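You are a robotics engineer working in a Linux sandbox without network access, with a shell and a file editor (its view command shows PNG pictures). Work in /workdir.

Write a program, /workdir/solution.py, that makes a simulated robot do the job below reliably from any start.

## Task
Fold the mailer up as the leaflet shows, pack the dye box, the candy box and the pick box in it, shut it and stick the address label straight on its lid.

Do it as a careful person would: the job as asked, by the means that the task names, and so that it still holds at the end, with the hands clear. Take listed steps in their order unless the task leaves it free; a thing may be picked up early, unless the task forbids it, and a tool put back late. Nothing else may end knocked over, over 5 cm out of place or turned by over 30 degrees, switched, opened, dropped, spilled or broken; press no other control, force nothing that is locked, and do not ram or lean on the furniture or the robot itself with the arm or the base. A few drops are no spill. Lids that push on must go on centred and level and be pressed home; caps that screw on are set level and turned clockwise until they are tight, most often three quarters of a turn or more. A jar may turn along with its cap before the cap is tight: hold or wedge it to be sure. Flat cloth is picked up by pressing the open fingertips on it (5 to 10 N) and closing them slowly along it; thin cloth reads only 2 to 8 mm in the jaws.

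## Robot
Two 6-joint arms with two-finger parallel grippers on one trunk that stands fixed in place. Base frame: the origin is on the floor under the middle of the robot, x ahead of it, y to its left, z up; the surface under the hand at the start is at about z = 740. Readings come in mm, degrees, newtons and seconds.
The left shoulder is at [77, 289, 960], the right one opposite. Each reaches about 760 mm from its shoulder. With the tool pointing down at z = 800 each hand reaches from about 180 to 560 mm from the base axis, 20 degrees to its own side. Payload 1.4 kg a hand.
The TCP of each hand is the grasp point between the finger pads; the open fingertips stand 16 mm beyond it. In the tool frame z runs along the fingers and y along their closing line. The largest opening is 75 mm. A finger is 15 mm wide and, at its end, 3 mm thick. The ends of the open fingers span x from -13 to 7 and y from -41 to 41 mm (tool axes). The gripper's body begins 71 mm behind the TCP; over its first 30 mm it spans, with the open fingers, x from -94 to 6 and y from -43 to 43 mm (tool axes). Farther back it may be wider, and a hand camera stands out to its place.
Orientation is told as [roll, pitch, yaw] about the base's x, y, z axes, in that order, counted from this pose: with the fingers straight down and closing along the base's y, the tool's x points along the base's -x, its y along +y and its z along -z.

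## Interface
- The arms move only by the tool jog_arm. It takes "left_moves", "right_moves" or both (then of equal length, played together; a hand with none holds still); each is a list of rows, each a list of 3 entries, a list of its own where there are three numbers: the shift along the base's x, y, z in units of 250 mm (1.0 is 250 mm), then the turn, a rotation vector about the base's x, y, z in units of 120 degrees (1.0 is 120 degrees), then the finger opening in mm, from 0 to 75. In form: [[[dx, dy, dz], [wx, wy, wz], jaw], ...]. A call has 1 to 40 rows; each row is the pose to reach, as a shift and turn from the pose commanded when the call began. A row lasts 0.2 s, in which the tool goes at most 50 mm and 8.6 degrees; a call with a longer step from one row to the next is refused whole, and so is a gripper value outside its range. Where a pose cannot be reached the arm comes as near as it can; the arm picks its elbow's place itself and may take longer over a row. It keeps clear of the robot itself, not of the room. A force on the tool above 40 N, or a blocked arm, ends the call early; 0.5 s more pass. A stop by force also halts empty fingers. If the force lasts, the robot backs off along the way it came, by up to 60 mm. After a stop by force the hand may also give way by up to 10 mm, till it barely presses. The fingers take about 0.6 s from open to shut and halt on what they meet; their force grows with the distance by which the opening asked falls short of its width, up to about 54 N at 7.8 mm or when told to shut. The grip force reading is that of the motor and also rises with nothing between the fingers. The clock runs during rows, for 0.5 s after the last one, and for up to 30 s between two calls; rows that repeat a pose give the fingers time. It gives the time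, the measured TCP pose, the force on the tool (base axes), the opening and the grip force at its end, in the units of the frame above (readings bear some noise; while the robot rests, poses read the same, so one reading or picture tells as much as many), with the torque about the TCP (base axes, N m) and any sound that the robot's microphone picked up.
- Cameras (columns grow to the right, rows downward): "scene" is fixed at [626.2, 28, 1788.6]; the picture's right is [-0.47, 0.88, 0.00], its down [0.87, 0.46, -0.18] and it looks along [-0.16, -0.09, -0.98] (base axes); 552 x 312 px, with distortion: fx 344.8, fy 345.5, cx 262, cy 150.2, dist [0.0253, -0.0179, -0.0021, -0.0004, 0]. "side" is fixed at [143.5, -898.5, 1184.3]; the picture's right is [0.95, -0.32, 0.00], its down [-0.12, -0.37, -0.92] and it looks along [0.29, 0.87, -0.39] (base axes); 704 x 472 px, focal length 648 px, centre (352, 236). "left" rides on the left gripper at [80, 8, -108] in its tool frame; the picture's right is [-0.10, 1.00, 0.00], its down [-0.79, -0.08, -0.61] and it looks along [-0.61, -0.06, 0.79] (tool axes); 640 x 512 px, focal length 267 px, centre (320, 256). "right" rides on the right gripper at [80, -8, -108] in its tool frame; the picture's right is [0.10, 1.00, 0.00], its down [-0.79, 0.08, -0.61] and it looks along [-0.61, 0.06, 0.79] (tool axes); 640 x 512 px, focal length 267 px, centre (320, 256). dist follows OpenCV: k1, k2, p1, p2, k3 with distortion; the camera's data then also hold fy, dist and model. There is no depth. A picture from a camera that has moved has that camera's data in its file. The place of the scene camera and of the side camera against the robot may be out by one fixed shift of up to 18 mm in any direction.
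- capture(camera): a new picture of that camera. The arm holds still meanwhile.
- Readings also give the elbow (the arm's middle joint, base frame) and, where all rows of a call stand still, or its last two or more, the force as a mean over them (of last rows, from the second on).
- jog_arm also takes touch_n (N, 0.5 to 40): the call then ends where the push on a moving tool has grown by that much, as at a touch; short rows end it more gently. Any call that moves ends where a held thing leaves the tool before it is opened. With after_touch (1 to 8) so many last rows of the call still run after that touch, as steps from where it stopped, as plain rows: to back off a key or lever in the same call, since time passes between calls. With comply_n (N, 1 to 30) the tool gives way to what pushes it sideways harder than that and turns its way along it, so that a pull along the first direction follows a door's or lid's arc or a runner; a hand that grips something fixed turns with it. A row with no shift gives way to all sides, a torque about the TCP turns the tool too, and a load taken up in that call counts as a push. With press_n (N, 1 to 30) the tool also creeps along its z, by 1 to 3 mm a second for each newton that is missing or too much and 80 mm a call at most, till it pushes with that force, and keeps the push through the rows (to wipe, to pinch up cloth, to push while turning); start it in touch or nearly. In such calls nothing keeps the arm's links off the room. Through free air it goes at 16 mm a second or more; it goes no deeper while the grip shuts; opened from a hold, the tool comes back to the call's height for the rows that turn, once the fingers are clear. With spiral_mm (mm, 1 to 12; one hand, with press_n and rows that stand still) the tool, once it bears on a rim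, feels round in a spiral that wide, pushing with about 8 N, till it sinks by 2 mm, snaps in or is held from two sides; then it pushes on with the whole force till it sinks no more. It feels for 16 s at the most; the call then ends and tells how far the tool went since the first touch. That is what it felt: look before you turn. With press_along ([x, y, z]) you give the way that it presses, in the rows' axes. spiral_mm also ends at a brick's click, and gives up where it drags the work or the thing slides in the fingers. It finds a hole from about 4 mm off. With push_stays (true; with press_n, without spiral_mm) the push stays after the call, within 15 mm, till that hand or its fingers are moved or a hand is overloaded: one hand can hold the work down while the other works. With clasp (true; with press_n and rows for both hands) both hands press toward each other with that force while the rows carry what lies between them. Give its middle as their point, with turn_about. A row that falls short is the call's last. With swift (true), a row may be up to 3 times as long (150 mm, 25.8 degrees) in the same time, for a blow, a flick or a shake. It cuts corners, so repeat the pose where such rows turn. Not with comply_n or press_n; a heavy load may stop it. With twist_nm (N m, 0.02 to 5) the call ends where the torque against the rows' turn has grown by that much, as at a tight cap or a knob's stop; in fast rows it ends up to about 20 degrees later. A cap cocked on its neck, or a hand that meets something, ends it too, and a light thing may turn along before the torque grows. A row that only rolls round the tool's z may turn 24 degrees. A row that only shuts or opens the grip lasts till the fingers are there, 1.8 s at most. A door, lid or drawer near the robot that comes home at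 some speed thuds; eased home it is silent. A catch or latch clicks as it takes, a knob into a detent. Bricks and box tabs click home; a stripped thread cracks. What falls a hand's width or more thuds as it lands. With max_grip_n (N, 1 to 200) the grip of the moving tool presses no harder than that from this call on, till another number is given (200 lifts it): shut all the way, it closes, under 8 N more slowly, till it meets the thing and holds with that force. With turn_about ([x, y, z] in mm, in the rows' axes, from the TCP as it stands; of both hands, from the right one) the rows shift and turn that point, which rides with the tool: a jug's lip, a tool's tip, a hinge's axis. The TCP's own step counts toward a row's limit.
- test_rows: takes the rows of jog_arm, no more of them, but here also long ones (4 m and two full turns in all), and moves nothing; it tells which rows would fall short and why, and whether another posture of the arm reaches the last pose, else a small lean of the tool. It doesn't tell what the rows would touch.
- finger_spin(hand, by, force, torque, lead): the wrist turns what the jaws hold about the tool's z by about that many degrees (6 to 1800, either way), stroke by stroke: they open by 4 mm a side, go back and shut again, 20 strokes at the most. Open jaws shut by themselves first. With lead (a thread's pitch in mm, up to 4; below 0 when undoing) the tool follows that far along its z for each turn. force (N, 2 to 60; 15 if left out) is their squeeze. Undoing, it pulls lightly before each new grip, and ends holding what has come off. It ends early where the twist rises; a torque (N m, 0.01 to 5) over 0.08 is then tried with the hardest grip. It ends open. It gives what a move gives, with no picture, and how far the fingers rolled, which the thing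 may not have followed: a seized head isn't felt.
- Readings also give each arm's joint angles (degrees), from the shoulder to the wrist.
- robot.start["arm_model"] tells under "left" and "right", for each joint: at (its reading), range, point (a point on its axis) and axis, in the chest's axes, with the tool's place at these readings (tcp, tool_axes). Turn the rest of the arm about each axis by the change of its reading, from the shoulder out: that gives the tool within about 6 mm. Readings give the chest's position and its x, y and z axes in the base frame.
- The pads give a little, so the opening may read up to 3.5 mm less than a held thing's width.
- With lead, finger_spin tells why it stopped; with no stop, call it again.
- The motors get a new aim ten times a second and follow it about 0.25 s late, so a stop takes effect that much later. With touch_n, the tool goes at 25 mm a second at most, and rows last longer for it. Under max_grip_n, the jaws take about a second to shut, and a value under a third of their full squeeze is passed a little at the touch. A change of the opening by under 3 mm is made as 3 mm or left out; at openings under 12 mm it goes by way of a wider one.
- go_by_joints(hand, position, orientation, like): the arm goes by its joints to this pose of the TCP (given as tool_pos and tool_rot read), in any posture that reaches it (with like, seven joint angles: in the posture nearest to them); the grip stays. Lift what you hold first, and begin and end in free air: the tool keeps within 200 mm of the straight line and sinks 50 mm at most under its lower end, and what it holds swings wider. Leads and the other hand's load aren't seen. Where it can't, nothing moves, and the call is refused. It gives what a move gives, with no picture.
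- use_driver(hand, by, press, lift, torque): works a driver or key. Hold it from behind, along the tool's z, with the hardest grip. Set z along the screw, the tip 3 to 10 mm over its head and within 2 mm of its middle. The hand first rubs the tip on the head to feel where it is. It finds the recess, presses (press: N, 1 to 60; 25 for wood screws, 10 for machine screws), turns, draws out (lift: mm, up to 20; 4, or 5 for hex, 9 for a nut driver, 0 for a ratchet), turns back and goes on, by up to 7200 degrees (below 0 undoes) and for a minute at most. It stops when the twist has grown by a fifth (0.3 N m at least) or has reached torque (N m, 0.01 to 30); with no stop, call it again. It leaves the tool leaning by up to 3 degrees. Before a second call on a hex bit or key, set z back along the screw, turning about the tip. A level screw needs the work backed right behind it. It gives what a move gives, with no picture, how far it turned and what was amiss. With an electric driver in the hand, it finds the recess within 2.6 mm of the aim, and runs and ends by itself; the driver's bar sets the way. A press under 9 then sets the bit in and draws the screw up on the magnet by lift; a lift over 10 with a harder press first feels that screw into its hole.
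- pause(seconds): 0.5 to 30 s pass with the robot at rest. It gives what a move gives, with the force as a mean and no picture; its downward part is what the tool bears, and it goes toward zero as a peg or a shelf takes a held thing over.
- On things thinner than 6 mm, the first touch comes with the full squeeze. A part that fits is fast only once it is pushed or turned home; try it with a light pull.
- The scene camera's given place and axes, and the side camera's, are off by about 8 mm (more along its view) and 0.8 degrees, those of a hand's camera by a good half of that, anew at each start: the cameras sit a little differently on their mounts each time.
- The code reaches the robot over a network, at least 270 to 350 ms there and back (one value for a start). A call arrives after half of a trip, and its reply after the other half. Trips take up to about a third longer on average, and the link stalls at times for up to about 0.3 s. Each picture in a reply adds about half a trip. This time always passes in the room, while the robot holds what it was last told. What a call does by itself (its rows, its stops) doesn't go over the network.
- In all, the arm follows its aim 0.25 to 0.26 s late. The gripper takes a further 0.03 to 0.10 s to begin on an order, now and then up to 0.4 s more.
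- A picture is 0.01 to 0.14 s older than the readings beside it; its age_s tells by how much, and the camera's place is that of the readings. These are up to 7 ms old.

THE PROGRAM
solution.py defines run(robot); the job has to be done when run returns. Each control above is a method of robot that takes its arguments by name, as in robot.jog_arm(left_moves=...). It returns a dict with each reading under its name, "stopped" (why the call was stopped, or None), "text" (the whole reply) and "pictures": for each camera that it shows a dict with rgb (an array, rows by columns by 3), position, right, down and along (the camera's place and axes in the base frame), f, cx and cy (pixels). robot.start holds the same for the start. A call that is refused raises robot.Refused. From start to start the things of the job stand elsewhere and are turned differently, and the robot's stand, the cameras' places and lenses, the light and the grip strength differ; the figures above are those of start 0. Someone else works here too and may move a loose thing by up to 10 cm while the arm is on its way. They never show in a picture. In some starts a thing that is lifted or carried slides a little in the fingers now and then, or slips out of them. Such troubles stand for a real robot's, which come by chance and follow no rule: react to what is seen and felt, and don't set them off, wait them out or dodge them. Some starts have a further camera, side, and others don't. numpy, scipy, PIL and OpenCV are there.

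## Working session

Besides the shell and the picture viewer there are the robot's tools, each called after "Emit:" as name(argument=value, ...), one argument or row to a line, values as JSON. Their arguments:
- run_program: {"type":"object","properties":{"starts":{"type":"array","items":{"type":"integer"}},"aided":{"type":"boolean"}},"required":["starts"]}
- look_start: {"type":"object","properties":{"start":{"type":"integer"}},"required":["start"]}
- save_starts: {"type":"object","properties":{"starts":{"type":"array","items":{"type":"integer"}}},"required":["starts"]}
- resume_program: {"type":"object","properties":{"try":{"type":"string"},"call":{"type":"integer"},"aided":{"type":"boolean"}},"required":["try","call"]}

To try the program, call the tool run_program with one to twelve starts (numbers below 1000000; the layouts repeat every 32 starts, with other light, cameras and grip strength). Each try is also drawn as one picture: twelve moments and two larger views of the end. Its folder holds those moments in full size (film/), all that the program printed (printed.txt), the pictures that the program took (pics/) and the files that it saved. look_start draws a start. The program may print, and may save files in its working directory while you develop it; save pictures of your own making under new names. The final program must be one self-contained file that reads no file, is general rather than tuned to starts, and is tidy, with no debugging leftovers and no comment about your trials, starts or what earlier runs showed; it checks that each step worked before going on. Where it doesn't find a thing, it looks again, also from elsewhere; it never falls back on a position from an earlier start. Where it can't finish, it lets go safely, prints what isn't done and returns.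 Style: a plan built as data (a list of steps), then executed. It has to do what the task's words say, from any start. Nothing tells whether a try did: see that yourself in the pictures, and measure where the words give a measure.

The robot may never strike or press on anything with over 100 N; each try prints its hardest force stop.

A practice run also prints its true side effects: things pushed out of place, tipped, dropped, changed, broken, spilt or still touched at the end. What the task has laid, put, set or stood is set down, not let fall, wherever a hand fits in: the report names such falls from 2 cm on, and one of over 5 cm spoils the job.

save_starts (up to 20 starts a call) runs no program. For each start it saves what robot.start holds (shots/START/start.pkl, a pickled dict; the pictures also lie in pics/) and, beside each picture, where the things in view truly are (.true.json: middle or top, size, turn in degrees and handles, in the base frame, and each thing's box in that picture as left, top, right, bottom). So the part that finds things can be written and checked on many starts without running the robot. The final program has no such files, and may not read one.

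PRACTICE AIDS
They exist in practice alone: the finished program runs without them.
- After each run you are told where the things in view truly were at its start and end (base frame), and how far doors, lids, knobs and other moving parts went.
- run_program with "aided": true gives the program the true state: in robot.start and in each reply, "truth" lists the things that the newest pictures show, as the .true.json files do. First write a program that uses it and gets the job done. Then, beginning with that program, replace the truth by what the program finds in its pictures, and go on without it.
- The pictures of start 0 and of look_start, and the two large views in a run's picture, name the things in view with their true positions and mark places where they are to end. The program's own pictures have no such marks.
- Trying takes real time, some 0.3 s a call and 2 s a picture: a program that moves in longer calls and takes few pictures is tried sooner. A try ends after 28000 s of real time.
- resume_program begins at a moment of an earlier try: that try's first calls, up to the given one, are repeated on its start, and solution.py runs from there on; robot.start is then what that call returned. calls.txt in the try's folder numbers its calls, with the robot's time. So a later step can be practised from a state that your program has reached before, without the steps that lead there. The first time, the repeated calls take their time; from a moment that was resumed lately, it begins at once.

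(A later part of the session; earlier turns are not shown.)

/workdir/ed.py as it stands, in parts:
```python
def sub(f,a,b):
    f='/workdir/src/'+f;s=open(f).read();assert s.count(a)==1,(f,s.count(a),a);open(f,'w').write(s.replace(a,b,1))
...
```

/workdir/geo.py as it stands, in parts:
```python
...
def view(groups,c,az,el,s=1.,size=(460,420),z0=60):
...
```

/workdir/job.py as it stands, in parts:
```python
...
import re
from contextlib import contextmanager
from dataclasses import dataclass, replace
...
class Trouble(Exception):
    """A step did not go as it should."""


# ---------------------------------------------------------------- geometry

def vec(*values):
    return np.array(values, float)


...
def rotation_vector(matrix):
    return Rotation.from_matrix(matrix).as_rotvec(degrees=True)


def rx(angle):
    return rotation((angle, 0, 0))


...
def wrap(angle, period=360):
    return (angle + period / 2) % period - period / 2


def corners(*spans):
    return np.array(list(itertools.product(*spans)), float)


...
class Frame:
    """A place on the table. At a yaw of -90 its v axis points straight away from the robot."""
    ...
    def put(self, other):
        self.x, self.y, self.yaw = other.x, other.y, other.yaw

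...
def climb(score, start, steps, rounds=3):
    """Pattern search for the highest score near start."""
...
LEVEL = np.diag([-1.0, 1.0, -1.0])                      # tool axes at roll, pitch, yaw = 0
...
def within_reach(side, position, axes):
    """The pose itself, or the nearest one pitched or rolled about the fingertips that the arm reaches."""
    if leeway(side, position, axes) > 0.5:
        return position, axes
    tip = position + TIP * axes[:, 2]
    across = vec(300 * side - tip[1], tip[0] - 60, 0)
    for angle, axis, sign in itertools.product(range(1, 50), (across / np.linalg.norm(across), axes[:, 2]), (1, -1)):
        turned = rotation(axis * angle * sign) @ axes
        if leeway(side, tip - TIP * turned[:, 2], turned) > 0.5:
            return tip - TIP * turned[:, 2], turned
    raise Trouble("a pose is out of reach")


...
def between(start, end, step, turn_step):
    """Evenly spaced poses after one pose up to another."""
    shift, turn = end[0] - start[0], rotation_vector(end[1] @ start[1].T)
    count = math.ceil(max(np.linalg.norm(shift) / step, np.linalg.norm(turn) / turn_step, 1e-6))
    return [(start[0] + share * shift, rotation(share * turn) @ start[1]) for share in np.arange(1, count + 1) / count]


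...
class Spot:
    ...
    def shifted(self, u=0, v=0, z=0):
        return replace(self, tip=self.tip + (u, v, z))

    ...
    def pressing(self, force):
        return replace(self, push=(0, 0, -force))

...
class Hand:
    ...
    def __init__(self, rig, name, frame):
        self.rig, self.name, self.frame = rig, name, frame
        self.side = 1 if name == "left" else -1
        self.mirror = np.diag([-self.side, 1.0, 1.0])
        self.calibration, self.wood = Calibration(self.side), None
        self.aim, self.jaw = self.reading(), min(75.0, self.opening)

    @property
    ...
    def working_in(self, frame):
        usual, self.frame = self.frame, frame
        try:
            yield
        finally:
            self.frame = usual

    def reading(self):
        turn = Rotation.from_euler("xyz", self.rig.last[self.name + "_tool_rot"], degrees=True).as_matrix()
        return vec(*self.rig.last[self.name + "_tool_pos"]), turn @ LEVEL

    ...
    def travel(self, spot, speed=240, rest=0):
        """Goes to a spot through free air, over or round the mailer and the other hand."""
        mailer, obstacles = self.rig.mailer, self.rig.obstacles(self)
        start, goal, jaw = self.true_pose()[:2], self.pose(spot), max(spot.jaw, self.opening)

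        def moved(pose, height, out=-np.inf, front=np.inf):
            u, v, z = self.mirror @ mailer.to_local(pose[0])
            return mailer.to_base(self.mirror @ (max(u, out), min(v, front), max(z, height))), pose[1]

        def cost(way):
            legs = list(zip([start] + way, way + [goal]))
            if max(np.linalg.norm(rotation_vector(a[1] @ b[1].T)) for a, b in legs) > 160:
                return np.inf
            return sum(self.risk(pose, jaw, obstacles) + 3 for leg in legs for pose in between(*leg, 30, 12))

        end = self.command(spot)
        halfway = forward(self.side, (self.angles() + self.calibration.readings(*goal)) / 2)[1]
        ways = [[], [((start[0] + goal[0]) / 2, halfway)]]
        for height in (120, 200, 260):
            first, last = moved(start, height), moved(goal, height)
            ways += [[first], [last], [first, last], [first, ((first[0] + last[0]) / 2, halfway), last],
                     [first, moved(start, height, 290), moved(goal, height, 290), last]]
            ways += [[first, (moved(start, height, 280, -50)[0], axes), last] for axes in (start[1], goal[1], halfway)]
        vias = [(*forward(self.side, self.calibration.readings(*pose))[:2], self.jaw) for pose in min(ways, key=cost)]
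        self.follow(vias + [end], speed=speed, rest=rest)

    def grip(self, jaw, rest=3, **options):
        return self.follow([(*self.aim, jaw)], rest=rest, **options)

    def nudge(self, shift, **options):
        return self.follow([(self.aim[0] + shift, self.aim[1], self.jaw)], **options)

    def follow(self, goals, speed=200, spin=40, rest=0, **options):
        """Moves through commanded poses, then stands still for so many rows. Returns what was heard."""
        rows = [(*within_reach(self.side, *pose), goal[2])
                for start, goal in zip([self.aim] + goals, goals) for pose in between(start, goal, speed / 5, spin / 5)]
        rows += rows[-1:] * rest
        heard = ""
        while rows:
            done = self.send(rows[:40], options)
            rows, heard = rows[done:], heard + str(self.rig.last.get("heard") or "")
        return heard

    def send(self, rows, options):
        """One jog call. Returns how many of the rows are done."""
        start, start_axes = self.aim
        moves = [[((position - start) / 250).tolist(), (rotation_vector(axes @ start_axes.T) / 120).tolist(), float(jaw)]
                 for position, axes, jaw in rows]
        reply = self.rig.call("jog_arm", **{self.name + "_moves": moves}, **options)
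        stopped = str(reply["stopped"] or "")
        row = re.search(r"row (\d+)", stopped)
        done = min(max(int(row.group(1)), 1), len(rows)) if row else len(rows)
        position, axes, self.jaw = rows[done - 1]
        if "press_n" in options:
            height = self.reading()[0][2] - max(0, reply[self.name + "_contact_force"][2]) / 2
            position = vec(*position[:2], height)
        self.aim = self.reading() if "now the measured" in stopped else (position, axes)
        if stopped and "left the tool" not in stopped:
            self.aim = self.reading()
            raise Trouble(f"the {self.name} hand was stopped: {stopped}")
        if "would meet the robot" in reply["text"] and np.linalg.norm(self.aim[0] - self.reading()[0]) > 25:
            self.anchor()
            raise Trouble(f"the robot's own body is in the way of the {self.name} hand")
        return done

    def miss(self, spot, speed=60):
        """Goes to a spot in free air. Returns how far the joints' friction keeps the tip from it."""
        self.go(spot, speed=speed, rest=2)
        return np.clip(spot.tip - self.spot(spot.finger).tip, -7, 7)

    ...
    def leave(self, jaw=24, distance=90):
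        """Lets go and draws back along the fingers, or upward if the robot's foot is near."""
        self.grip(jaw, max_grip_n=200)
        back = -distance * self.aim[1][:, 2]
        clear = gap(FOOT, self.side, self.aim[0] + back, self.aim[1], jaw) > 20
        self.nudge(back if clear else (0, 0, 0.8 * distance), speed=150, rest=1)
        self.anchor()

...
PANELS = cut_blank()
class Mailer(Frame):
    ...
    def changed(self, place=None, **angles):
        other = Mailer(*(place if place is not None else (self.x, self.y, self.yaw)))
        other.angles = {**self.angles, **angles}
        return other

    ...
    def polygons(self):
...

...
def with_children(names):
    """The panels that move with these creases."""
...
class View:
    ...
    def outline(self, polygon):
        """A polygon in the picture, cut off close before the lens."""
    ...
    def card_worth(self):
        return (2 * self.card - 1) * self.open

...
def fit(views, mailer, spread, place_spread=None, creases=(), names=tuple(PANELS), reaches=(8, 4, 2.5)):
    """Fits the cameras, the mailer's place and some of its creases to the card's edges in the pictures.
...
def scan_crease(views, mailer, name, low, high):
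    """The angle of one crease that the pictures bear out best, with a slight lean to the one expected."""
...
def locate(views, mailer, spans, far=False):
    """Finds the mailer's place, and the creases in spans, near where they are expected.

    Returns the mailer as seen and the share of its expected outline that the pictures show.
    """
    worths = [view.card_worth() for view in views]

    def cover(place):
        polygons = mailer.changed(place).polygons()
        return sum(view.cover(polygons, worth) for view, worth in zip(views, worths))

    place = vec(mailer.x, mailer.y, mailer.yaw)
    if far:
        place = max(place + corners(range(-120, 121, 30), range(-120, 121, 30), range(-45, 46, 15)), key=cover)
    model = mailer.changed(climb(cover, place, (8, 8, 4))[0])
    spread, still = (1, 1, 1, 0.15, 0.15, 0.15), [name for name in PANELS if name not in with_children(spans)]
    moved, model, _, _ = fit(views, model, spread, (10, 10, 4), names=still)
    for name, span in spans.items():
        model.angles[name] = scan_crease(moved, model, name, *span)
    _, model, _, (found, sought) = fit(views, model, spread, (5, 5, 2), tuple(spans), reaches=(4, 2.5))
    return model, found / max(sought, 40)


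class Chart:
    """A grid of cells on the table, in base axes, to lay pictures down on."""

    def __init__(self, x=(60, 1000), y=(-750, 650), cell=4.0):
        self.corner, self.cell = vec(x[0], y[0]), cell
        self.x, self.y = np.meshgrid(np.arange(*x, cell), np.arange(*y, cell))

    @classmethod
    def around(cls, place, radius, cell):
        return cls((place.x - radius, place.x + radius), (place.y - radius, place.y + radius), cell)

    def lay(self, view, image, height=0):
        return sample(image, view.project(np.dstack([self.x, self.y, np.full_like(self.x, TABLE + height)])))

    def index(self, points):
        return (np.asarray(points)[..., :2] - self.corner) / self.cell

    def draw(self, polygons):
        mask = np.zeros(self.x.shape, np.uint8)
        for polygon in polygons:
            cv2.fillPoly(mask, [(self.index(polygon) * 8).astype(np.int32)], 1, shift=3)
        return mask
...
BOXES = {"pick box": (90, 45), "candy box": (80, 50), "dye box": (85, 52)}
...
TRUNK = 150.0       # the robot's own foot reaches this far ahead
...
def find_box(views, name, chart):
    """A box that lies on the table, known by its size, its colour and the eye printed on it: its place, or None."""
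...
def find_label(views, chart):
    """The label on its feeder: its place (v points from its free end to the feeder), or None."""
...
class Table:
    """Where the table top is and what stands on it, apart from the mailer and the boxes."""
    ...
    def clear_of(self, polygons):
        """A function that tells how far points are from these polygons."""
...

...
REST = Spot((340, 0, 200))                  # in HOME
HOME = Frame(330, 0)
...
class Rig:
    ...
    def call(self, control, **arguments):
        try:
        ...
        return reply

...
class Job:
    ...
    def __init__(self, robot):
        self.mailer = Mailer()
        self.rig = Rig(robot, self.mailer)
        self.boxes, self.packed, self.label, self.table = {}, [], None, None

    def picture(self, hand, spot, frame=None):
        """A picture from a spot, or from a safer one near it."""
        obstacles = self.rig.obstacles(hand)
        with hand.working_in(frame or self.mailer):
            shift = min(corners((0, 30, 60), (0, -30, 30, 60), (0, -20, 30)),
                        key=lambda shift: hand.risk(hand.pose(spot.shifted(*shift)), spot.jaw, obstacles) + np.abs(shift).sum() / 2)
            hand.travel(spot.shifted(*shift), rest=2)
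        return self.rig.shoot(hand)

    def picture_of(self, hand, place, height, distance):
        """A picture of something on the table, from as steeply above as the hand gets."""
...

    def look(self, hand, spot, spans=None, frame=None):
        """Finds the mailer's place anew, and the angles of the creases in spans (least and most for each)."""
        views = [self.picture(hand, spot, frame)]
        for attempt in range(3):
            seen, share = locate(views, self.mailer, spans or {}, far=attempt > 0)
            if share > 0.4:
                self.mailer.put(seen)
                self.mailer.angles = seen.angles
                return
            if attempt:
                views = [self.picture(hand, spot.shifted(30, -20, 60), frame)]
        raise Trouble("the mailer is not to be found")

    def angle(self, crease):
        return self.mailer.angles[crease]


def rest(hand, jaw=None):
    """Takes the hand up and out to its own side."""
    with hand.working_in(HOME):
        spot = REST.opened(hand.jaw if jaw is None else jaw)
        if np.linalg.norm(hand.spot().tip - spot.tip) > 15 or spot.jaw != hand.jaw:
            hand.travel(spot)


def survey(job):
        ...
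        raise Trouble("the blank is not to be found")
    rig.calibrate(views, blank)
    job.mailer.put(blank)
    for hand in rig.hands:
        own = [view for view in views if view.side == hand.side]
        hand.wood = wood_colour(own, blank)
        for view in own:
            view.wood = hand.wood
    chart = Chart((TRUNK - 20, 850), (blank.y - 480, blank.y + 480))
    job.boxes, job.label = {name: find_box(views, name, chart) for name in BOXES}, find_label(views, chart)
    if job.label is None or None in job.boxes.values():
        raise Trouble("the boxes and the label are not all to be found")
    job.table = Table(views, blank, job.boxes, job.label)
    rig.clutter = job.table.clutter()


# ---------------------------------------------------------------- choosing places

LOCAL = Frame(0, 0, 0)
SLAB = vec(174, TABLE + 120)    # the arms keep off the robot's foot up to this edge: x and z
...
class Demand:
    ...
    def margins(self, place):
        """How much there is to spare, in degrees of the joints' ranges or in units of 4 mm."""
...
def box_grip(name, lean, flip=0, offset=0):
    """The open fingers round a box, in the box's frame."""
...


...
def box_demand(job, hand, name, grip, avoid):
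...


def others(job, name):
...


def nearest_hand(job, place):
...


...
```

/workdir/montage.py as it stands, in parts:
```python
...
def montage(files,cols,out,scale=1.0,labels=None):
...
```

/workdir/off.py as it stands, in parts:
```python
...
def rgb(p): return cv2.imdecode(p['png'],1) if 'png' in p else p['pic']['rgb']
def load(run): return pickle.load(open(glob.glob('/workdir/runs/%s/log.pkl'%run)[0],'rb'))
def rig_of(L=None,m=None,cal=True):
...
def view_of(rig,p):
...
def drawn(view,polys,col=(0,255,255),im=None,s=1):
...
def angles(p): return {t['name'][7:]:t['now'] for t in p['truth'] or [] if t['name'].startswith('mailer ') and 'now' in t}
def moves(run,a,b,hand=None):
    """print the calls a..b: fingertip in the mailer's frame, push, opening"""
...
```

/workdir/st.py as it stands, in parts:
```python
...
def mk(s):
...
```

```bash
cd /workdir; python3 - <<'E'
from off import *
ims=[]
for s,i0,i in ((0,68,69),(28,69,70)):
    L=load('132_start%d'%s);rig=rig_of(L);p=L['pics'][i];v=view_of(rig,p)
    t=lambda p:[t for t in p['truth'] if t['name']=='mailer'][0]
    l0=[l for l in L['looks'] if l['pic']==i0][0];l=[l for l in L['looks'] if l['pic']==i][0];t0,t1=t(L['pics'][i0]),t(p)
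    m=l['prior'].changed((l0['seen'].x+t1['centre'][0]-t0['centre'][0],l0['seen'].y+t1['centre'][1]-t0['centre'][1],l0['seen'].yaw+t1['yaw']-t0['yaw']),**angles(p))
    print(l['prior'],l['seen'],m,t0['yaw'],t1['yaw'],angles(p))
    ims.append(drawn(v,m.polygons(),s=1.5)[:600])
montage(ims,2,'v/a.png',.85,['0','28'])
E
```

```text
Mailer(x=np.float64(406.0667549902235), y=np.float64(-20.78841132901468), yaw=np.float64(-91.75305399641267)) Mailer(x=np.float64(398.21592199889756), y=np.float64(-25.81802367416892), yaw=np.float64(-89.51819459972977)) Mailer(x=np.float64(391.06675499022344), y=np.float64(-24.78841132901468), yaw=np.float64(-91.75305399641269)) -91.0 -91.0 {'right back ear': 91.0, 'right outer wall': 0.0, 'right front ear': 87.4, 'back wall': 31.3, 'right wall top': 0.5, 'right lid wing': 0.6, 'right inner wall': 17.6, 'lid': 0.0, 'left front ear': 87.5, 'front wall': 85.7}
Mailer(x=np.float64(407.48719679354093), y=np.float64(-0.809484288477599), yaw=np.float64(-92.3723836115246)) Mailer(x=np.float64(395.91623565258834), y=np.float64(-5.009024099935584), yaw=np.float64(-89.3855951071046)) Mailer(x=np.float64(392.487196793541), y=np.float64(-6.809484288477599), yaw=np.float64(-91.37238361152458)) -92.0 -91.0 {'right back ear': 90.9, 'right outer wall': 0.2, 'right front ear': 87.4, 'right lid wing': 0.5, 'back wall': 36.4, 'right wall top': 0.6, 'right inner wall': 17.8, 'lid': 0.0, 'front wall': 85.9, 'left front ear': 87.7}
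```

View /workdir/v/a.png

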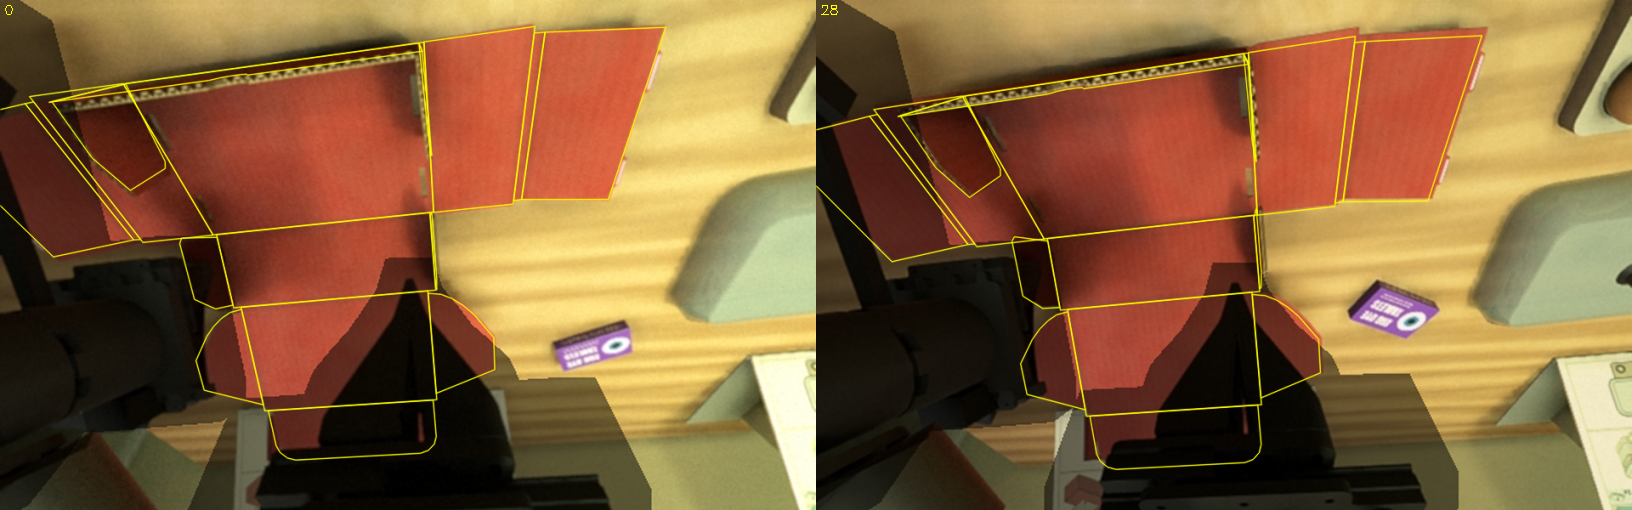

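```bash
cd /workdir; python3 - <<'E'
from off import *
ims=[]
for s,i in ((0,69),(28,70),(9,67)):
    L=load('132_start%d'%s);rig=rig_of(L);p=L['pics'][i];v=view_of(rig,p)
    col=230
    print(s,[(r,v.rgb[r,col].tolist(),int(v.card[r,col])) for r in range(30,72,2)])
    im=v.rgb[20:110,40:360,::-1].astype(np.float32);im=(255*(im/255)**.5).astype(np.uint8);ims.append(np.vstack([im,np.dstack([v.card[20:110,40:360]*255]*3).astype(np.uint8)]))
montage([cv2.resize(i,None,fx=1.6,fy=1.6) for i in ims],3,'v/a.png',1.0,['0','28','9'])
E
```

```text
0 [(30, [153, 132, 79], 0), (32, [144, 126, 76], 0), (34, [139, 121, 74], 0), (36, [135, 116, 73], 0), (38, [112, 96, 64], 0), (40, [68, 58, 36], 0), (42, [58, 47, 33], 0), (44, [43, 36, 16], 0), (46, [38, 26, 7], 0), (48, [56, 25, 7], 1), (50, [70, 22, 5], 1), (52, [65, 22, 3], 1), (54, [86, 58, 26], 0), (56, [134, 118, 63], 0), (58, [194, 169, 103], 0), (60, [179, 127, 75], 0), (62, [149, 69, 43], 1), (64, [157, 71, 49], 1), (66, [163, 75, 53], 1), (68, [159, 67, 48], 1), (70, [161, 69, 47], 1)]
28 [(30, [162, 140, 92], 0), (32, [155, 135, 88], 0), (34, [149, 131, 85], 0), (36, [145, 127, 83], 0), (38, [139, 121, 77], 0), (40, [136, 116, 76], 0), (42, [132, 114, 74], 0), (44, [111, 98, 65], 0), (46, [58, 52, 31], 0), (48, [48, 43, 27], 0), (50, [37, 27, 14], 0), (52, [39, 18, 5], 1), (54, [58, 20, 5], 1), (56, [62, 18, 3], 1), (58, [77, 45, 12], 0), (60, [201, 178, 122], 0), (62, [115, 95, 40], 0), (64, [192, 155, 102], 0), (66, [139, 69, 41], 1), (68, [144, 66, 48], 1), (70, [148, 69, 50], 1)]
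9 [(30, [121, 114, 71], 0), (32, [106, 99, 60], 0), (34, [93, 84, 50], 0), (36, [81, 73, 41], 0), (38, [75, 65, 34], 0), (40, [74, 57, 28], 0), (42, [70, 37, 12], 0), (44, [76, 46, 15], 0), (46, [120, 103, 56], 0), (48, [142, 128, 70], 0), (50, [175, 153, 89], 0), (52, [152, 99, 55], 0), (54, [142, 70, 44], 1), (56, [144, 69, 46], 1), (58, [147, 71, 47], 1), (60, [152, 73, 49], 1), (62, [149, 72, 48], 1), (64, [151, 72, 47], 1), (66, [154, 73, 49], 1), (68, [156, 74, 49], 1), (70, [159, 77, 52], 1)]
```

View /workdir/v/a.png

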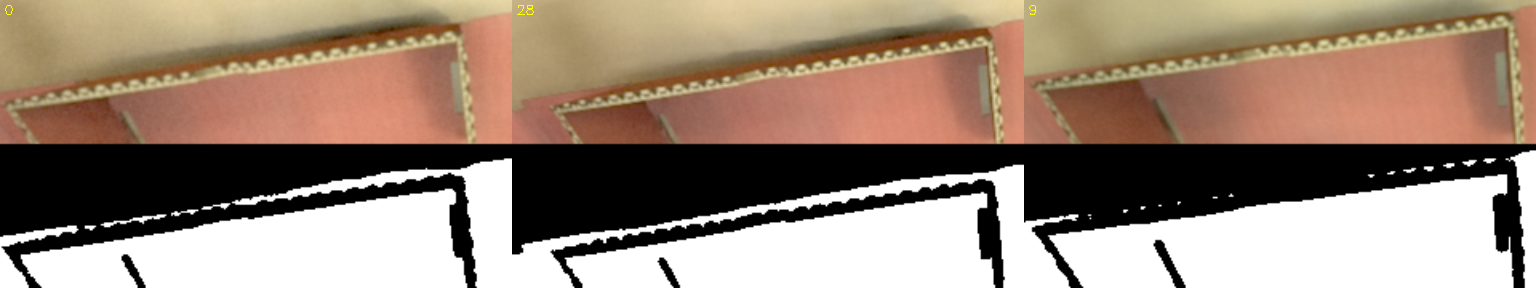

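```bash
cd /workdir; grep -h -i -E "out of reach|fall short|falls short|would meet" runs/*/printed.txt runs/13*/calls.txt | cut -c1-420 | sed -E 's/[0-9]+(\.[0-9]+)?/N/g' | sort | uniq -c | sort -rn | head -14; cut -c1-330 runs/132_start27/printed.txt; head -c 600 runs/132_start27/calls.txt; grep -l test_rows runs/*/calls.txt | head
```

```text
     36    ! None ['right hand out of reach, approached as far as the arm can: row N (row N: the arm would meet the other arm; short by N mm and N degrees)']
     30    ! None ["right hand out of reach, approached as far as the arm can: row N (row N: the arm would meet the robot's body; short by N mm and N degrees)"]
     11    ! None ['right hand out of reach, approached as far as the arm can: row N (row N: joint N at its end (N is at the shoulder); short by N mm and N degrees)']
     11    ! None ['left hand out of reach, approached as far as the arm can: row N (row N: the arm would meet the other arm; short by N mm and N degrees)']
      7    ! None ['right hand out of reach, approached as far as the arm can: row N (row N: the arm would meet the other arm; short by N mm and N degrees)', 'stops so far: N, the hardest at N N']
      1 right hand out of reach, approached as far as the arm can: row N (row N: the arm can't take that pose from this posture; short by N mm and N degrees)
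      1 real N ['stopped', 'text', 'time', 'left_tool_pos', 'left_tool_rot', 'left_contact_force', 'left_ft_torque', 'left_opening', 'left_gripper_force', 'left_joint angles', 'left_elbow', 'right_tool_pos', 'right_tool_rot', 'right_contact_force', 'right_ft_torque', 'right_opening', 'right_gripper_force', 'right_joint angles', 'right_elbow', 'right hand out of reach, approached as far as the arm can', "righ
      1 TEST right hand would fall short: row N, N, N (row N: the arm can't take that pose from this posture; short by N mm and N degrees; no clear posture reaches the last pose from here; it does with the tool turned by [N, -N, N] degrees about the base axes)
      1    ! stopped in row N (right hand): the force on the tool passed its limit at N N (the readin ['right hand out of reach, approached as far as the arm can: row N (row N: joint N at its end (N is at the shoulder); short by N mm and N degrees)']
      1    ! None ["left hand out of reach, approached as far as the arm can: row N (row N: the arm would meet the robot's body; short by N mm and N degrees)"]
0 survey n45 t76 M 320,-130,-98 d-0,4,1 
Could not lay the blank out: go_by_joints was refused: it found no way there; nothing moved
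   n 51 ['lay_out:1585', 'park_boxes:2015', 'park_box:1987']
While letting go: the right hand was stopped: stopped in row 1 (right hand): the arm was blocked (hand on the robot's body); the commanded pose is now the measured one
Could not lay the blank out: go_by_joints was refused: it found no way there; nothing moved
   n 70 ['lay_out:1585', 'park_boxes:2015', 'park_box:1987']
FAILED 1 n 80 RuntimeError('step') []
end M 320,-130,-98 d-0,4,1  real 176
1 2.6 s jog_arm
2 4.9 s jog_arm
3 5.2 s capture
4 7.7 s jog_arm
5 8.1 s capture
6 9.5 s jog_arm
7 10.9 s jog_arm
8 13.2 s jog_arm
9 13.6 s capture
10 16.1 s jog_arm
11 16.4 s capture
12 17.9 s jog_arm
13 18.2 s capture
14 21.7 s jog_arm
15 22.1 s capture
16 24.9 s jog_arm
17 25.3 s capture
18 28.5 s jog_arm
19 28.8 s capture
20 32.0 s jog_arm
21 32.3 s capture
22 34.9 s jog_arm
23 35.3 s capture
24 38.4 s jog_arm
25 38.8 s capture
26 41.9 s jog_arm
27 42.3 s capture
28 47.0 s jog_arm
29 49.5 s jog_arm
30 49.9 s capture
31 52.6 s jog_arm
32 52.9 s capture
33 55.5 s jog_arm
34 55.9 s capture
35 runs/004_start3/calls.txt
runs/023_start28/calls.txt
```

```bash
cd /workdir; grep -h -E "^TEST|^real" runs/004_start3/printed.txt runs/023_start28/printed.txt | cut -c1-900 | head -8; python3 - <<'E'
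from off import *
moves('132_start27',46,58,'right')
L=load('132_start27')
for m in L['moves']:
    if 46<=m['n']<=58: print(m['n'],m['read']['right_tool_pos'],m['read']['right_tool_rot'],m['aim']['right'][0],m['read']['right_joint angles'],[(k,v) for k,v in m['read'].items() if 'reach' in k])
# all shortfalls in the batch
for s in (0,2,3,9,15,19,27,28):
    L=load('132_start%d'%s)
    print(s,[(m['n'],[w for w in m['where'] if w.split(':')[0] not in('go','follow','send','call')][-2:],k[0],str(v)[:110]) for m in L['moves'] for k,v in m['read'].items() if 'reach' in k][:7])
E
```

```text
TEST every row is in reach
real 1.4626872539520264 ['stopped', 'text', 'time', 'left_tool_pos', 'left_tool_rot', 'left_contact_force', 'left_ft_torque', 'left_opening', 'left_gripper_force', 'left_joint angles', 'left_elbow', 'right_tool_pos', 'right_tool_rot', 'right_contact_force', 'right_ft_torque', 'right_opening', 'right_gripper_force', 'right_joint angles', 'right_elbow', "left joints allow a turn about the tool's z of", "right joints allow a turn about the tool's z of", 'chest position', 'chest axes', 'truth', 'pictures'] []
TEST right hand would fall short: row 1, 2, 3 (row 1: the arm can't take that pose from this posture; short by 15.0 mm and 0.0 degrees; no clear posture reaches the last pose from here; it does with the tool turned by [19.0, -21.0, 9.0] degrees about the base axes)
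real 0.9888145923614502 ['stopped', 'text', 'time', 'left_tool_pos', 'left_tool_rot', 'left_contact_force', 'left_ft_torque', 'left_opening', 'left_gripper_force', 'left_joint angles', 'left_elbow', 'right_tool_pos', 'right_tool_rot', 'right_contact_force', 'right_ft_torque', 'right_opening', 'right_gripper_force', 'right_joint angles', 'right_elbow', 'right hand out of reach, approached as far as the arm can', "right joints allow a turn about the tool's z of", 'chest position', 'chest axes', 'truth', 'pictures'] []
TEST every row is in reach
real 2.42441463470459 ['stopped', 'text', 'time', 'left_tool_pos', 'left_tool_rot', 'left_contact_force', 'left_ft_torque', 'left_opening', 'left_gripper_force', 'left_joint angles', 'left_elbow', 'right_tool_pos', 'right_tool_rot', 'right_contact_force', 'right_ft_torque', 'right_opening', 'right_gripper_force', 'right_joint angles', 'right_elbow', "left joints allow a turn about the tool's z of", "right joints allow a turn about the tool's z of", 'chest position', 'chest axes', 'truth', 'pictures'] []
TEST every row is in reach
real 1.250981092453003 ['stopped', 'text', 'time', 'left_tool_pos', 'left_tool_rot', 'left_contact_force', 'left_ft_torque', 'left_opening', 'left_gripper_force', 'left_joint angles', 'left_elbow', 'right_tool_pos', 'right_tool_rot', 'right_contact_force', 'right_ft_torque', 'right_opening', 'right_gripper_force', 'right_joint angles', 'right_elbow', "left joints allow a turn about the tool's z of", "right joints allow a turn about the tool's z of", 'chest position', 'chest axes', 'truth', 'pictures'] []
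46 84 travel:407  r tip [ 465.1 -106.    99.4] jaw 75.0 push [ 0.  0. -0.] F [1. 0. 1.]  
48 91 travel:407  r tip [ 450.7 -130.1   92.3] jaw 65.1 push [ 39.   1. -31.] F [1. 0. 1.]  
50 92 miss:450  r tip [ 451.4 -128.    70.7] jaw 65.1 push [ 192.  -17. -162.] F [-0. -0.  2.]  
53 94 nudge:413  r tip [ 451.2 -127.9   70.2] jaw 65.1 push [ 191.  -17. -161.] F [-2. -1.  2.]  
54 96 grip:410  r tip [ 451.3 -127.8   70.2] jaw 65.1 push [ 191.  -17. -161.] F [-1. -1.  1.]  
55 98 nudge:413  r tip [ 451.3 -127.7   70.2] jaw 65.1 push [ 191.  -17. -161.] F [-1. -0.  1.]  
56 99 anchor:489  r tip [ 451.3 -127.7   70.2] jaw 65.1 push [0. 0. 0.] F [-0. -1.  2.]  
57 100 nudge:413  r tip [ 451.4 -126.2   72.6] jaw 65.1 push [-7. -0.  6.] F [-1.  0. -3.]  
58 102 grip:410  r tip [ 452.  -125.2   73.3] jaw 75.0 push [-6. -1.  5.] F [-1. -0.  1.]  
46 [219.6, -465.8, 855.8] [-1.1, 1.8, -38.8] [ 329.7 -340.2  956.1] [-44.2, 9.3, 0.0, 124.5, 48.0, 91.3, -5.3] []
48 [201.9, -444.7, 847.4] [2.1, 40.0, 71.3] [ 220.6 -466.7  855.5] [-4.0, 9.1, 0.0, 148.2, 37.3, 127.7, -69.6] [('right hand out of reach, approached as far as the arm can', "row 19 (row 19: the arm would meet the robot's body; short by 6.0 mm and 4.0 degrees)")]
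50 [203.5, -445.2, 825.7] [2.0, 40.2, 72.0] [ 205.  -445.9  842. ] [-3.9, 14.5, 0.0, 149.7, 29.7, 128.1, -70.4] [('right hand out of reach, approached as far as the arm can', "row 2 (row 2: the arm would meet the robot's body; short by 16.0 mm and 0.0 degrees)")]
53 [203.6, -445.0, 825.2] [2.1, 40.2, 72.2] [ 203.8 -445.7  784. ] [-3.8, 14.7, 0.0, 149.7, 29.7, 128.1, -70.4] []
54 [203.7, -445.0, 825.2] [2.0, 40.2, 72.2] [ 203.8 -445.7  784. ] [-3.8, 14.7, 0.0, 149.6, 29.7, 128.1, -70.4] []
55 [203.8, -445.0, 825.2] [2.0, 40.2, 72.2] [ 203.8 -445.7  784. ] [-3.8, 14.7, 0.0, 149.6, 29.7, 128.1, -70.4] []
56 [203.8, -445.0, 825.2] [2.0, 40.2, 72.1] [ 203.8 -445.7  784. ] [-3.8, 14.7, 0.0, 149.6, 29.7, 128.1, -70.4] []
57 [205.2, -445.1, 827.6] [1.3, 40.1, 71.7] [ 203.8 -445.   825.2] [-3.8, 13.9, 0.0, 149.5, 30.0, 128.1, -70.4] []
58 [206.2, -445.7, 828.2] [1.2, 40.1, 71.7] [ 203.8 -445.   829.2] [-3.9, 13.8, 0.0, 149.4, 30.1, 128.2, -70.5] []
0 []
2 []
3 [(439, ['leave:479', 'grip:410'], 'l', "row 1 (row 1: the arm can't take that pose from this posture; short by 0.0 mm and 5.0 degrees)")]
9 [(649, ['perform:2366', 'stick_label:2298'], 'r', 'row 1 (row 1: the arm would meet the other arm; short by 26.0 mm and 7.0 degrees)'), (664, ['leave:482', 'nudge:413'], 'r', 'row 1 (row 1: joint 4 at its end (1 is at the shoulder); short by 25.0 mm and 1.0 degrees)')]
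15 []
19 [(559, ['rest:1177', 'travel:407'], 'l', "row 5 (row 5: the arm would meet the robot's body; short by 16.0 mm and 2.0 degrees)"), (563, ['leave:482', 'nudge:413'], 'l', "row 1 (row 1: the arm would meet the robot's body; short by 17.0 mm and 0.0 degrees)"), (567, ['leave:482', 'nudge:413'], 'l', "row 1 (row 1: the arm would meet the robot's body; short by 14.0 mm and 0.0 degrees)"), (574, ['slide_by_ear:1726', 'swing:474'], 'l', "row 1 (row 1: the arm would meet the robot's body; short by 9.0 mm and 3.0 degrees)")]
27 [(48, ['take_box:1877', 'travel:407'], 'r', "row 19 (row 19: the arm would meet the robot's body; short by 6.0 mm and 4.0 degrees)"), (50, ['take_box:1881', 'miss:450'], 'r', "row 2 (row 2: the arm would meet the robot's body; short by 16.0 mm and 0.0 degrees)"), (69, ['take_box:1881', 'miss:450'], 'r', "row 2 (row 2: the arm would meet the robot's body; short by 19.0 mm and 0.0 degrees)")]
28 [(287, ['leave:482', 'nudge:413'], 'l', "row 1 (row 1: the arm can't take that pose from this posture; short by 29.0 mm and 1.0 degrees)")]
```

```bash
cd /workdir; cat > t1.py <<'E'
from st import *
for s in range(32):
    j=mk(s);o=''
    for name,here in j.boxes.items():
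        hand=nearest_hand(j,here);near=j.table.clear_of(others(j,name))
        r=[(box_demand(j,hand,name,box_grip(name,lean,flip),near).margins(here),lean,flip) for lean in range(-40,41,10) for flip in (0,180)]
        b=max(r,key=lambda x:x[0][[0,1,3,6]].min())
        if b[0][[0,1,3,6]].min()<5: o+=' | %s (%.0f,%.0f,%.0f) lean %d/%d R%.1f H%.1f L%.1f S%.1f'%(name[:4],here.x,here.y,here.yaw,b[1],b[2],*b[0][[0,1,3,6]])
        if s==27 and name=='pick box':
            print(here)
            for m,l,f in r:
                if m[0]>-5: print('   ',l,f,m)
    print(s,o)
E
python3 t1.py
```

```text
0  | dye  (294,244,42) lean 0/180 R2.9 H11.7 L14.9 S2.4
1 
2  | pick (354,-427,188) lean 20/0 R42.9 H4.8 L124.2 S6.0 | dye  (226,205,14) lean 0/0 R29.0 H-2.9 L51.9 S1.4
3 
4  | cand (358,256,182) lean 10/180 R47.8 H2.5 L8.5 S13.4 | dye  (246,244,-4) lean -20/0 R31.4 H4.6 L4.9 S15.8
5  | cand (646,118,104) lean -40/0 R2.6 H9.6 L47.1 S96.5
6 
7  | pick (462,-388,68) lean -40/0 R35.3 H4.8 L101.9 S47.8 | dye  (450,224,0) lean 40/0 R38.9 H0.9 L11.6 S23.2
8  | dye  (282,216,12) lean 0/0 R41.2 H-2.9 L48.0 S1.4
9  | cand (634,33,70) lean -40/0 R-60.0 H11.3 L7.1 S104.2
10 
11 
12  | dye  (262,238,74) lean 20/0 R21.0 H4.8 L44.7 S5.4
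13 
14  | cand (690,88,304) lean -40/180 R-22.7 H13.0 L70.3 S97.8
15  | cand (690,111,198) lean -30/0 R-23.7 H31.0 L2.1 S94.8
16  | cand (666,107,110) lean -40/0 R-3.6 H-4.0 L27.7 S99.0
17 
18 
19  | dye  (334,262,12) lean 10/0 R41.5 H1.2 L22.0 S7.8
20 
21 
22  | cand (534,220,198) lean 40/180 R65.5 H2.1 L13.4 S44.9
23  | cand (630,131,110) lean -20/0 R-1.1 H-4.3 L29.6 S90.4 | dye  (390,159,4) lean 30/0 R42.2 H2.4 L41.7 S10.9
24 
25 
26 
Frame(x=np.float64(206.0), y=np.float64(-450.1271355310271), yaw=np.int64(250))
    -40 0 [ 26.3  26.9  39.7 101.8   4.6  32.9  -2.2]
    -40 180 [ 25.   38.3  39.7 124.6  -7.9  32.9 -15.4]
    -30 0 [ 22.2  26.9  39.7 104.9   4.6  32.9  -3. ]
    -30 180 [ 32.2  38.   39.7 124.6   4.6  32.9 -15.4]
    -20 0 [ 20.   27.1  39.7 107.    4.6  32.9  -3.8]
    -20 180 [ 38.8  36.4  39.7 124.6   4.6  32.9 -15. ]
    -10 0 [ 19.8  27.3  39.7 124.6   4.6  32.9  -4.9]
    -10 180 [ 37.   34.9  39.7 124.6   4.6  32.9 -14.4]
    0 0 [ 14.   27.6  39.7 124.6   4.6  32.9  -5.9]
    0 180 [ 30.6  33.2  39.7 124.6   4.6  32.9 -13.1]
    10 0 [  4.8  28.2  39.7 124.6   4.6  32.9  -7. ]
    10 180 [ 25.3  31.7  39.7 124.6   4.6  32.9 -10. ]
    20 0 [ -4.3  29.   39.7 124.6   4.6  32.9  -8.9]
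    20 180 [ 21.4  30.5  39.7 124.6   4.6  32.9  -6.5]
    30 180 [ 19.3  29.6  39.7 124.6   4.6  32.9  -5.2]
    40 180 [19.3 28.9 39.7 97.7  4.6 32.9 -4.2]
27  | pick (206,-450,250) lean -40/0 R26.3 H26.9 L101.8 S-2.2 | dye  (214,138,130) lean -40/180 R8.0 H14.0 L36.4 S1.9
28 
29  | dye  (286,271,42) lean 0/0 R37.1 H2.0 L18.3 S4.8
30 
31  | dye  (250,311,28) lean 0/0 R30.3 H-2.9 L7.4 S1.4
```

```bash
cd /workdir; cp -r src old/src_134; python3 - <<'E'
import sys; sys.path.insert(0,'/workdir')
from ed import *
# ---- plumbing
sub('a_geometry.py','from contextlib import contextmanager','from contextlib import contextmanager, suppress')
sub('a_geometry.py','''    """A step did not go as it should."""
''','''    """A step did not go as it should."""


class OutOfReach(Trouble):
    """A hand did not get to where it was sent."""
''')
sub('b_arm.py','raise Trouble("a pose is out of reach")','raise OutOfReach("a pose is out of reach")')
sub('b_arm.py','''        self.aim, self.jaw = self.reading(), min(75.0, self.opening)
''','''        self.aim, self.sure, self.jaw = self.reading(), True, min(75.0, self.opening)
''')
sub('b_arm.py','''        self.follow(vias + [end], speed=speed, rest=rest)
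''','''        self.follow(vias + [end], speed=speed, rest=rest)
        if not self.sure:
            self.anchor()
            self.follow([end], speed=speed, rest=rest)
''')
sub('b_arm.py','''            done = self.send(rows[:40], options)
''','''            rows = [(*pose, rows[0][2]) for pose in between(self.aim, rows[0], 49, 8.4)[:-1]] + rows
            done = self.send(rows[:40], options)
''')
between('b_arm.py','        position, axes, self.jaw = rows[done - 1]','    def miss(','''        position, axes, self.jaw = rows[done - 1]
        reached = self.reading()
        if "press_n" in options:
            position, self.sure = vec(*position[:2], reached[0][2] - max(0, reply[self.name + "_contact_force"][2]) / 2), False
        self.aim = reached if "now the measured" in stopped else (position, axes)
        if stopped and "left the tool" not in stopped:
            self.aim = reached
            raise Trouble(f"the {self.name} hand was stopped: {stopped}")
        if "out of reach" in reply["text"]:
            short = max(np.linalg.norm(position - reached[0]), 2.5 * np.linalg.norm(rotation_vector(axes @ reached[1].T)))
            self.aim, self.sure = reached if short > 14 else self.aim, False
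            if short > 28:
                raise OutOfReach(f"the {self.name} hand does not get to where it is sent")
        return done

''')
between('b_arm.py','        self.nudge(back if clear else',None,'''        with suppress(OutOfReach):
            self.nudge(back if clear else (0, 0, 0.8 * distance), speed=150, rest=1)
        self.anchor()

    def anchor(self):
        """Makes the commanded pose certain again after pressing. The hand has to be in free air."""
        position, axes = self.reading()
        angles = Rotation.from_matrix(axes @ LEVEL).as_euler("xyz", degrees=True)
        with suppress(Trouble):
            self.rig.call("go_by_joints", hand=self.name, position=position.tolist(), orientation=angles.tolist(),
                          like=self.rig.last[self.name + "_joint angles"])
            self.aim, self.sure = (position, axes), True
''')
# ---- looking
between('d_view.py','    def cover(place):\n        polygons = mailer.changed(place)','class Chart:','''    spread, still = (1, 1, 1, 0.15, 0.15, 0.15), [name for name in PANELS if name not in with_children(spans)]

    def cover(model):
        polygons = model.polygons()
        return sum(view.cover(polygons, worth) for view, worth in zip(views, worths))

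    def covering(model):
        return model.changed(climb(lambda place: cover(model.changed(place)), (model.x, model.y, model.yaw), (8, 8, 4))[0])

    def fitted(model):
        moved, model, _, _ = fit(views, model, spread, (10, 10, 4), names=still)
        for name, span in spans.items():
            model.angles[name] = scan_crease(moved, model, name, *span)
        _, model, _, (found, sought) = fit(views, model, spread, (5, 5, 2), tuple(spans), reaches=(4, 2.5))
        return model, found / max(sought, 40)

    if far:
        shifts = corners(range(-120, 121, 30), range(-120, 121, 30), range(-45, 46, 15))
        mailer = max((mailer.changed(shift + (mailer.x, mailer.y, mailer.yaw)) for shift in shifts), key=cover)
    results = [fitted(covering(mailer))]
    if results[0][1] < 0.7:
        results += [fitted(mailer), fitted(covering(results[0][0]))]
        for name, (low, high) in list(spans.items())[:1]:
            starts = [covering(mailer.changed(**{name: angle})) for angle in np.linspace(low, high, 2 + int((high - low) / 15))]
            results.append(fitted(max(starts, key=cover)))
    return max(results, key=lambda result: result[1] + 2 * cover(result[0]) / max(1, sum(view.card.sum() for view in views)))


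''')
sub('d_view.py','''    worths = [view.card_worth() for view in views]

    spread, still''','''    worths = [view.card_worth() for view in views]
    spread, still''')
sub('f_survey.py','''            hand.travel(spot.shifted(*shift), rest=2)
''','''            with suppress(OutOfReach):
                hand.travel(spot.shifted(*shift), rest=2)
''')
between('f_survey.py','        views = [self.picture(hand, spot, frame)]','    def angle(','''        views = []
        for shift, back, least in (((0, 0, 0), 0, 0.6), ((20, -50, 45), 10, 0.45), ((50, 10, 90), 0, 0.33)):
            views.append(self.picture(hand, replace(spot.shifted(*shift), turn=rx(back) @ spot.turn), frame))
            if self.recognise(views, spans, least) or self.recognise(views[-1:], spans, 0.65):
                return
        raise Trouble("the mailer is not to be found")

    def recognise(self, views, spans, least):
        """Takes the mailer as the pictures show it, if they show at least this share of its outline. Tells whether they do."""
        seen, share = locate(views, self.mailer, spans or {})
        if share < 0.4:
            seen, share = max((seen, share), locate(views, self.mailer, spans or {}, far=True), key=lambda result: result[1])
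        if share > least:
            self.mailer.put(seen)
            self.mailer.angles = seen.angles
        return share > least

''')
sub('f_survey.py','if self.recognise(views, spans, least) or self.recognise(views[-1:], spans, 0.65):','if self.recognise(views, spans, least) or len(views) > 1 and self.recognise(views[-1:], spans, 0.65):')
sub('f_survey.py','''        self.boxes, self.packed, self.label, self.table = {}, [], None, None
''','''        self.boxes, self.packed, self.label, self.table = {}, [], None, None
        self.folded = None      # the folded mailer, at the place where it is to be packed
        self.keeper = None      # the hand that keeps the back wall up
''')
sub('f_survey.py','''    with hand.working_in(HOME):
        spot = REST''','''    with hand.working_in(HOME), suppress(OutOfReach):
        spot = REST''')
between('f_survey.py','    chart = Chart((TRUNK - 20, 850)','    job.table = Table(','''    chart = Chart((TRUNK - 20, 850), (blank.y - 480, blank.y + 480))
    for place in (Frame(550, 0), Frame(300, 0), None):
        job.boxes, job.label = {name: find_box(views, name, chart) for name in BOXES}, find_label(views, chart)
        if job.label and all(job.boxes.values()):
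            break
        if not place:
            raise Trouble("the boxes and the label are not all to be found")
        for hand in rig.hands:
            views += [job.picture_of(hand, Frame(place.x, blank.y + y * hand.side), 0, 300) for y in (200, 350)]
            rest(hand)
''')
E
python3 build.py; cat > regress.py <<'E'
from off import *
import job
def run(r):
    L=load(r);rig=rig_of(L);out=[]
    for l in L['looks']:
        if l['args'][1].get('far'): continue
        p=L['pics'][l['pic']];tr=angles(p);t=[t for t in p['truth'] if t['name']=='mailer']
        v=view_of(rig,p);t0=time.process_time();seen,share=locate([v],l['prior'],l['spans']);cpu=time.process_time()-t0
        e=lambda m:max([abs(m.angles[n]-tr[n]) for n in l['spans'] if n in tr]+[0])
        d=lambda m:(m.x-t[0]['centre'][0],m.y-t[0]['centre'][1],wrap(m.yaw-t[0]['yaw'])) if t else (0,0,0)
        out.append((l['pic'],l['share'],share,e(l['seen']),e(seen),d(l['seen']),d(seen),cpu,list(l['spans'])))
    med=np.median([o[6] for o in out],axis=0)
    print(r,len(out),'cpu %.1f/%.1f'%(np.mean([o[7] for o in out]),max(o[7] for o in out)),'<.6:',sum(o[2]<.6 for o in out))
    for o in out:
        a,b=vec(*o[5])-med,vec(*o[6])-med
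        if max(o[3],o[4])>6.5 or np.abs(np.r_[a,b]/(5,5,2,5,5,2)).max()>1: print('   p%d %.2f>%.2f ang %.0f>%.0f'%o[:5],a.round(),b.round(),[''.join(w[0] for w in n.split()) for n in o[8]])
for r in sys.argv[1:]: run(r)
E
(python3 regress.py 132_start0 132_start28 132_start9 > v/r1.txt &  python3 regress.py 132_start2 132_start3 132_start19 131_start18 > v/r2.txt; wait); cat v/r1.txt v/r2.txt
```

```text
132_start0 42 cpu 0.2/0.7 <.6: 3
   p32 0.90>0.90 ang 13>13 [-2.  1.  0.] [-2.  1.  0.] ['lbe']
   p69 0.36>0.45 ang 7>3 [ 6. -0.  1.] [ 8.  0. -0.] ['bw', 'lbe']
   p73 0.22>0.44 ang 15>13 [ 4. -9.  0.] [ 4. -2. -0.] ['bw', 'rbe']
   p75 0.39>0.39 ang 1>1 [ 5. -1.  1.] [ 5. -1.  1.] ['bw', 'lbe']
132_start28 40 cpu 0.2/0.7 <.6: 3
   p70 0.40>0.49 ang 15>7 [ 6. -0.  2.] [ 9. -0. -0.] ['bw', 'lbe']
   p73 0.31>0.41 ang 17>10 [ 13. -13.  -0.] [13. -3. -0.] ['bw', 'rbe']
132_start9 62 cpu 0.3/1.0 <.6: 7
   p48 0.16>0.24 ang 31>4 [17. -8. -0.] [24. -9.  1.] ['lbe']
   p104 0.83>0.83 ang 1>1 [ 2. -5. -1.] [ 2. -5. -1.] ['l', 'tf']
   p105 0.52>0.64 ang 0>0 [ 3.  7. -0.] [ 1. -3. -0.] ['l']
   p111 0.03>0.56 ang 0>0 [-13.  22. -17.] [-4. -0. -1.] []
132_start2 50 cpu 0.2/1.9 <.6: 4
   p62 0.63>0.71 ang 4>18 [ 1. -1.  0.] [-1. -0. -0.] ['bw', 'rbe']
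   p65 0.54>0.54 ang 0>0 [ 2. 12.  6.] [ 2. 12.  6.] []
   p66 0.64>0.71 ang 47>78 [-1. -0.  0.] [ 0. -1.  0.] ['row', 'rwt', 'riw']
132_start3 46 cpu 0.4/1.8 <.6: 3
   p66 0.39>0.72 ang 0>0 [  3. -24.   0.] [-2.  0. -0.] ['row', 'rwt', 'riw']
   p68 0.41>0.66 ang 0>0 [  2. -25.   1.] [-3.  0.  1.] ['row', 'rwt', 'riw']
   p71 0.43>0.46 ang 0>0 [-2. -7.  0.] [  2. -11.   1.] []
132_start19 40 cpu 0.4/1.7 <.6: 6
   p68 0.52>0.52 ang 0>0 [0. 4. 3.] [0. 4. 3.] []
   p69 0.59>0.70 ang 27>27 [-4.  6.  1.] [-4.  9.  0.] ['row', 'rwt', 'riw']
   p70 0.64>0.66 ang 0>1 [ 2. -7.  1.] [  4. -12.  -1.] ['row', 'rwt', 'riw']
   p71 0.68>0.68 ang 16>16 [ 3. -6.  1.] [ 3. -6.  1.] ['row', 'rwt', 'riw']
131_start18 24 cpu 0.4/1.1 <.6: 3
   p46 0.52>0.67 ang 76>11 [-0. -5.  0.] [-0. -3.  0.] ['l', 'rlw']
   p49 0.74>0.74 ang 78>78 [4. 7. 0.] [4. 7. 0.] ['l', 'llw']
```

```bash
cd /workdir; python3 - <<'E'
from off import *
ims=[];names=[]
for r,ps in (('131_start18',(46,49)),('132_start9',(105,111)),('132_start2',(62,66))):
    L=load(r);rig=rig_of(L)
    for i in ps:
        p=L['pics'][i];v=view_of(rig,p);l=[l for l in L['looks'] if l['pic']==i][0];seen,share=locate([v],l['prior'],l['spans'])
        print(r,i,{n:(round(l['prior'].angles[n]),round(l['seen'].angles[n]),round(seen.angles[n]),angles(p).get(n)) for n in l['spans']})
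        ims.append(drawn(v,seen.polygons()));names.append('%s p%d'%(r,i))
montage(ims,3,'v/a.png',.8,names)
E
```

```text
131_start18 46 {'lid': (0, 1, 1, -0.6), 'right lid wing': (88, 11, 98, 87.2)}
131_start18 49 {'lid': (1, 0, 0, -1.2), 'left lid wing': (88, 11, 11, 89.4)}
132_start9 105 {'lid': (90, 88, 90, None)}
132_start9 111 {}
132_start2 62 {'back wall': (0, 0, -1, -0.0), 'right back ear': (93, 91, 105, 87.0)}
132_start2 66 {'right outer wall': (50, 89, 91, None), 'right wall top': (35, 82, 85, None), 'right inner wall': (70, 70, 101, 23.1)}
```

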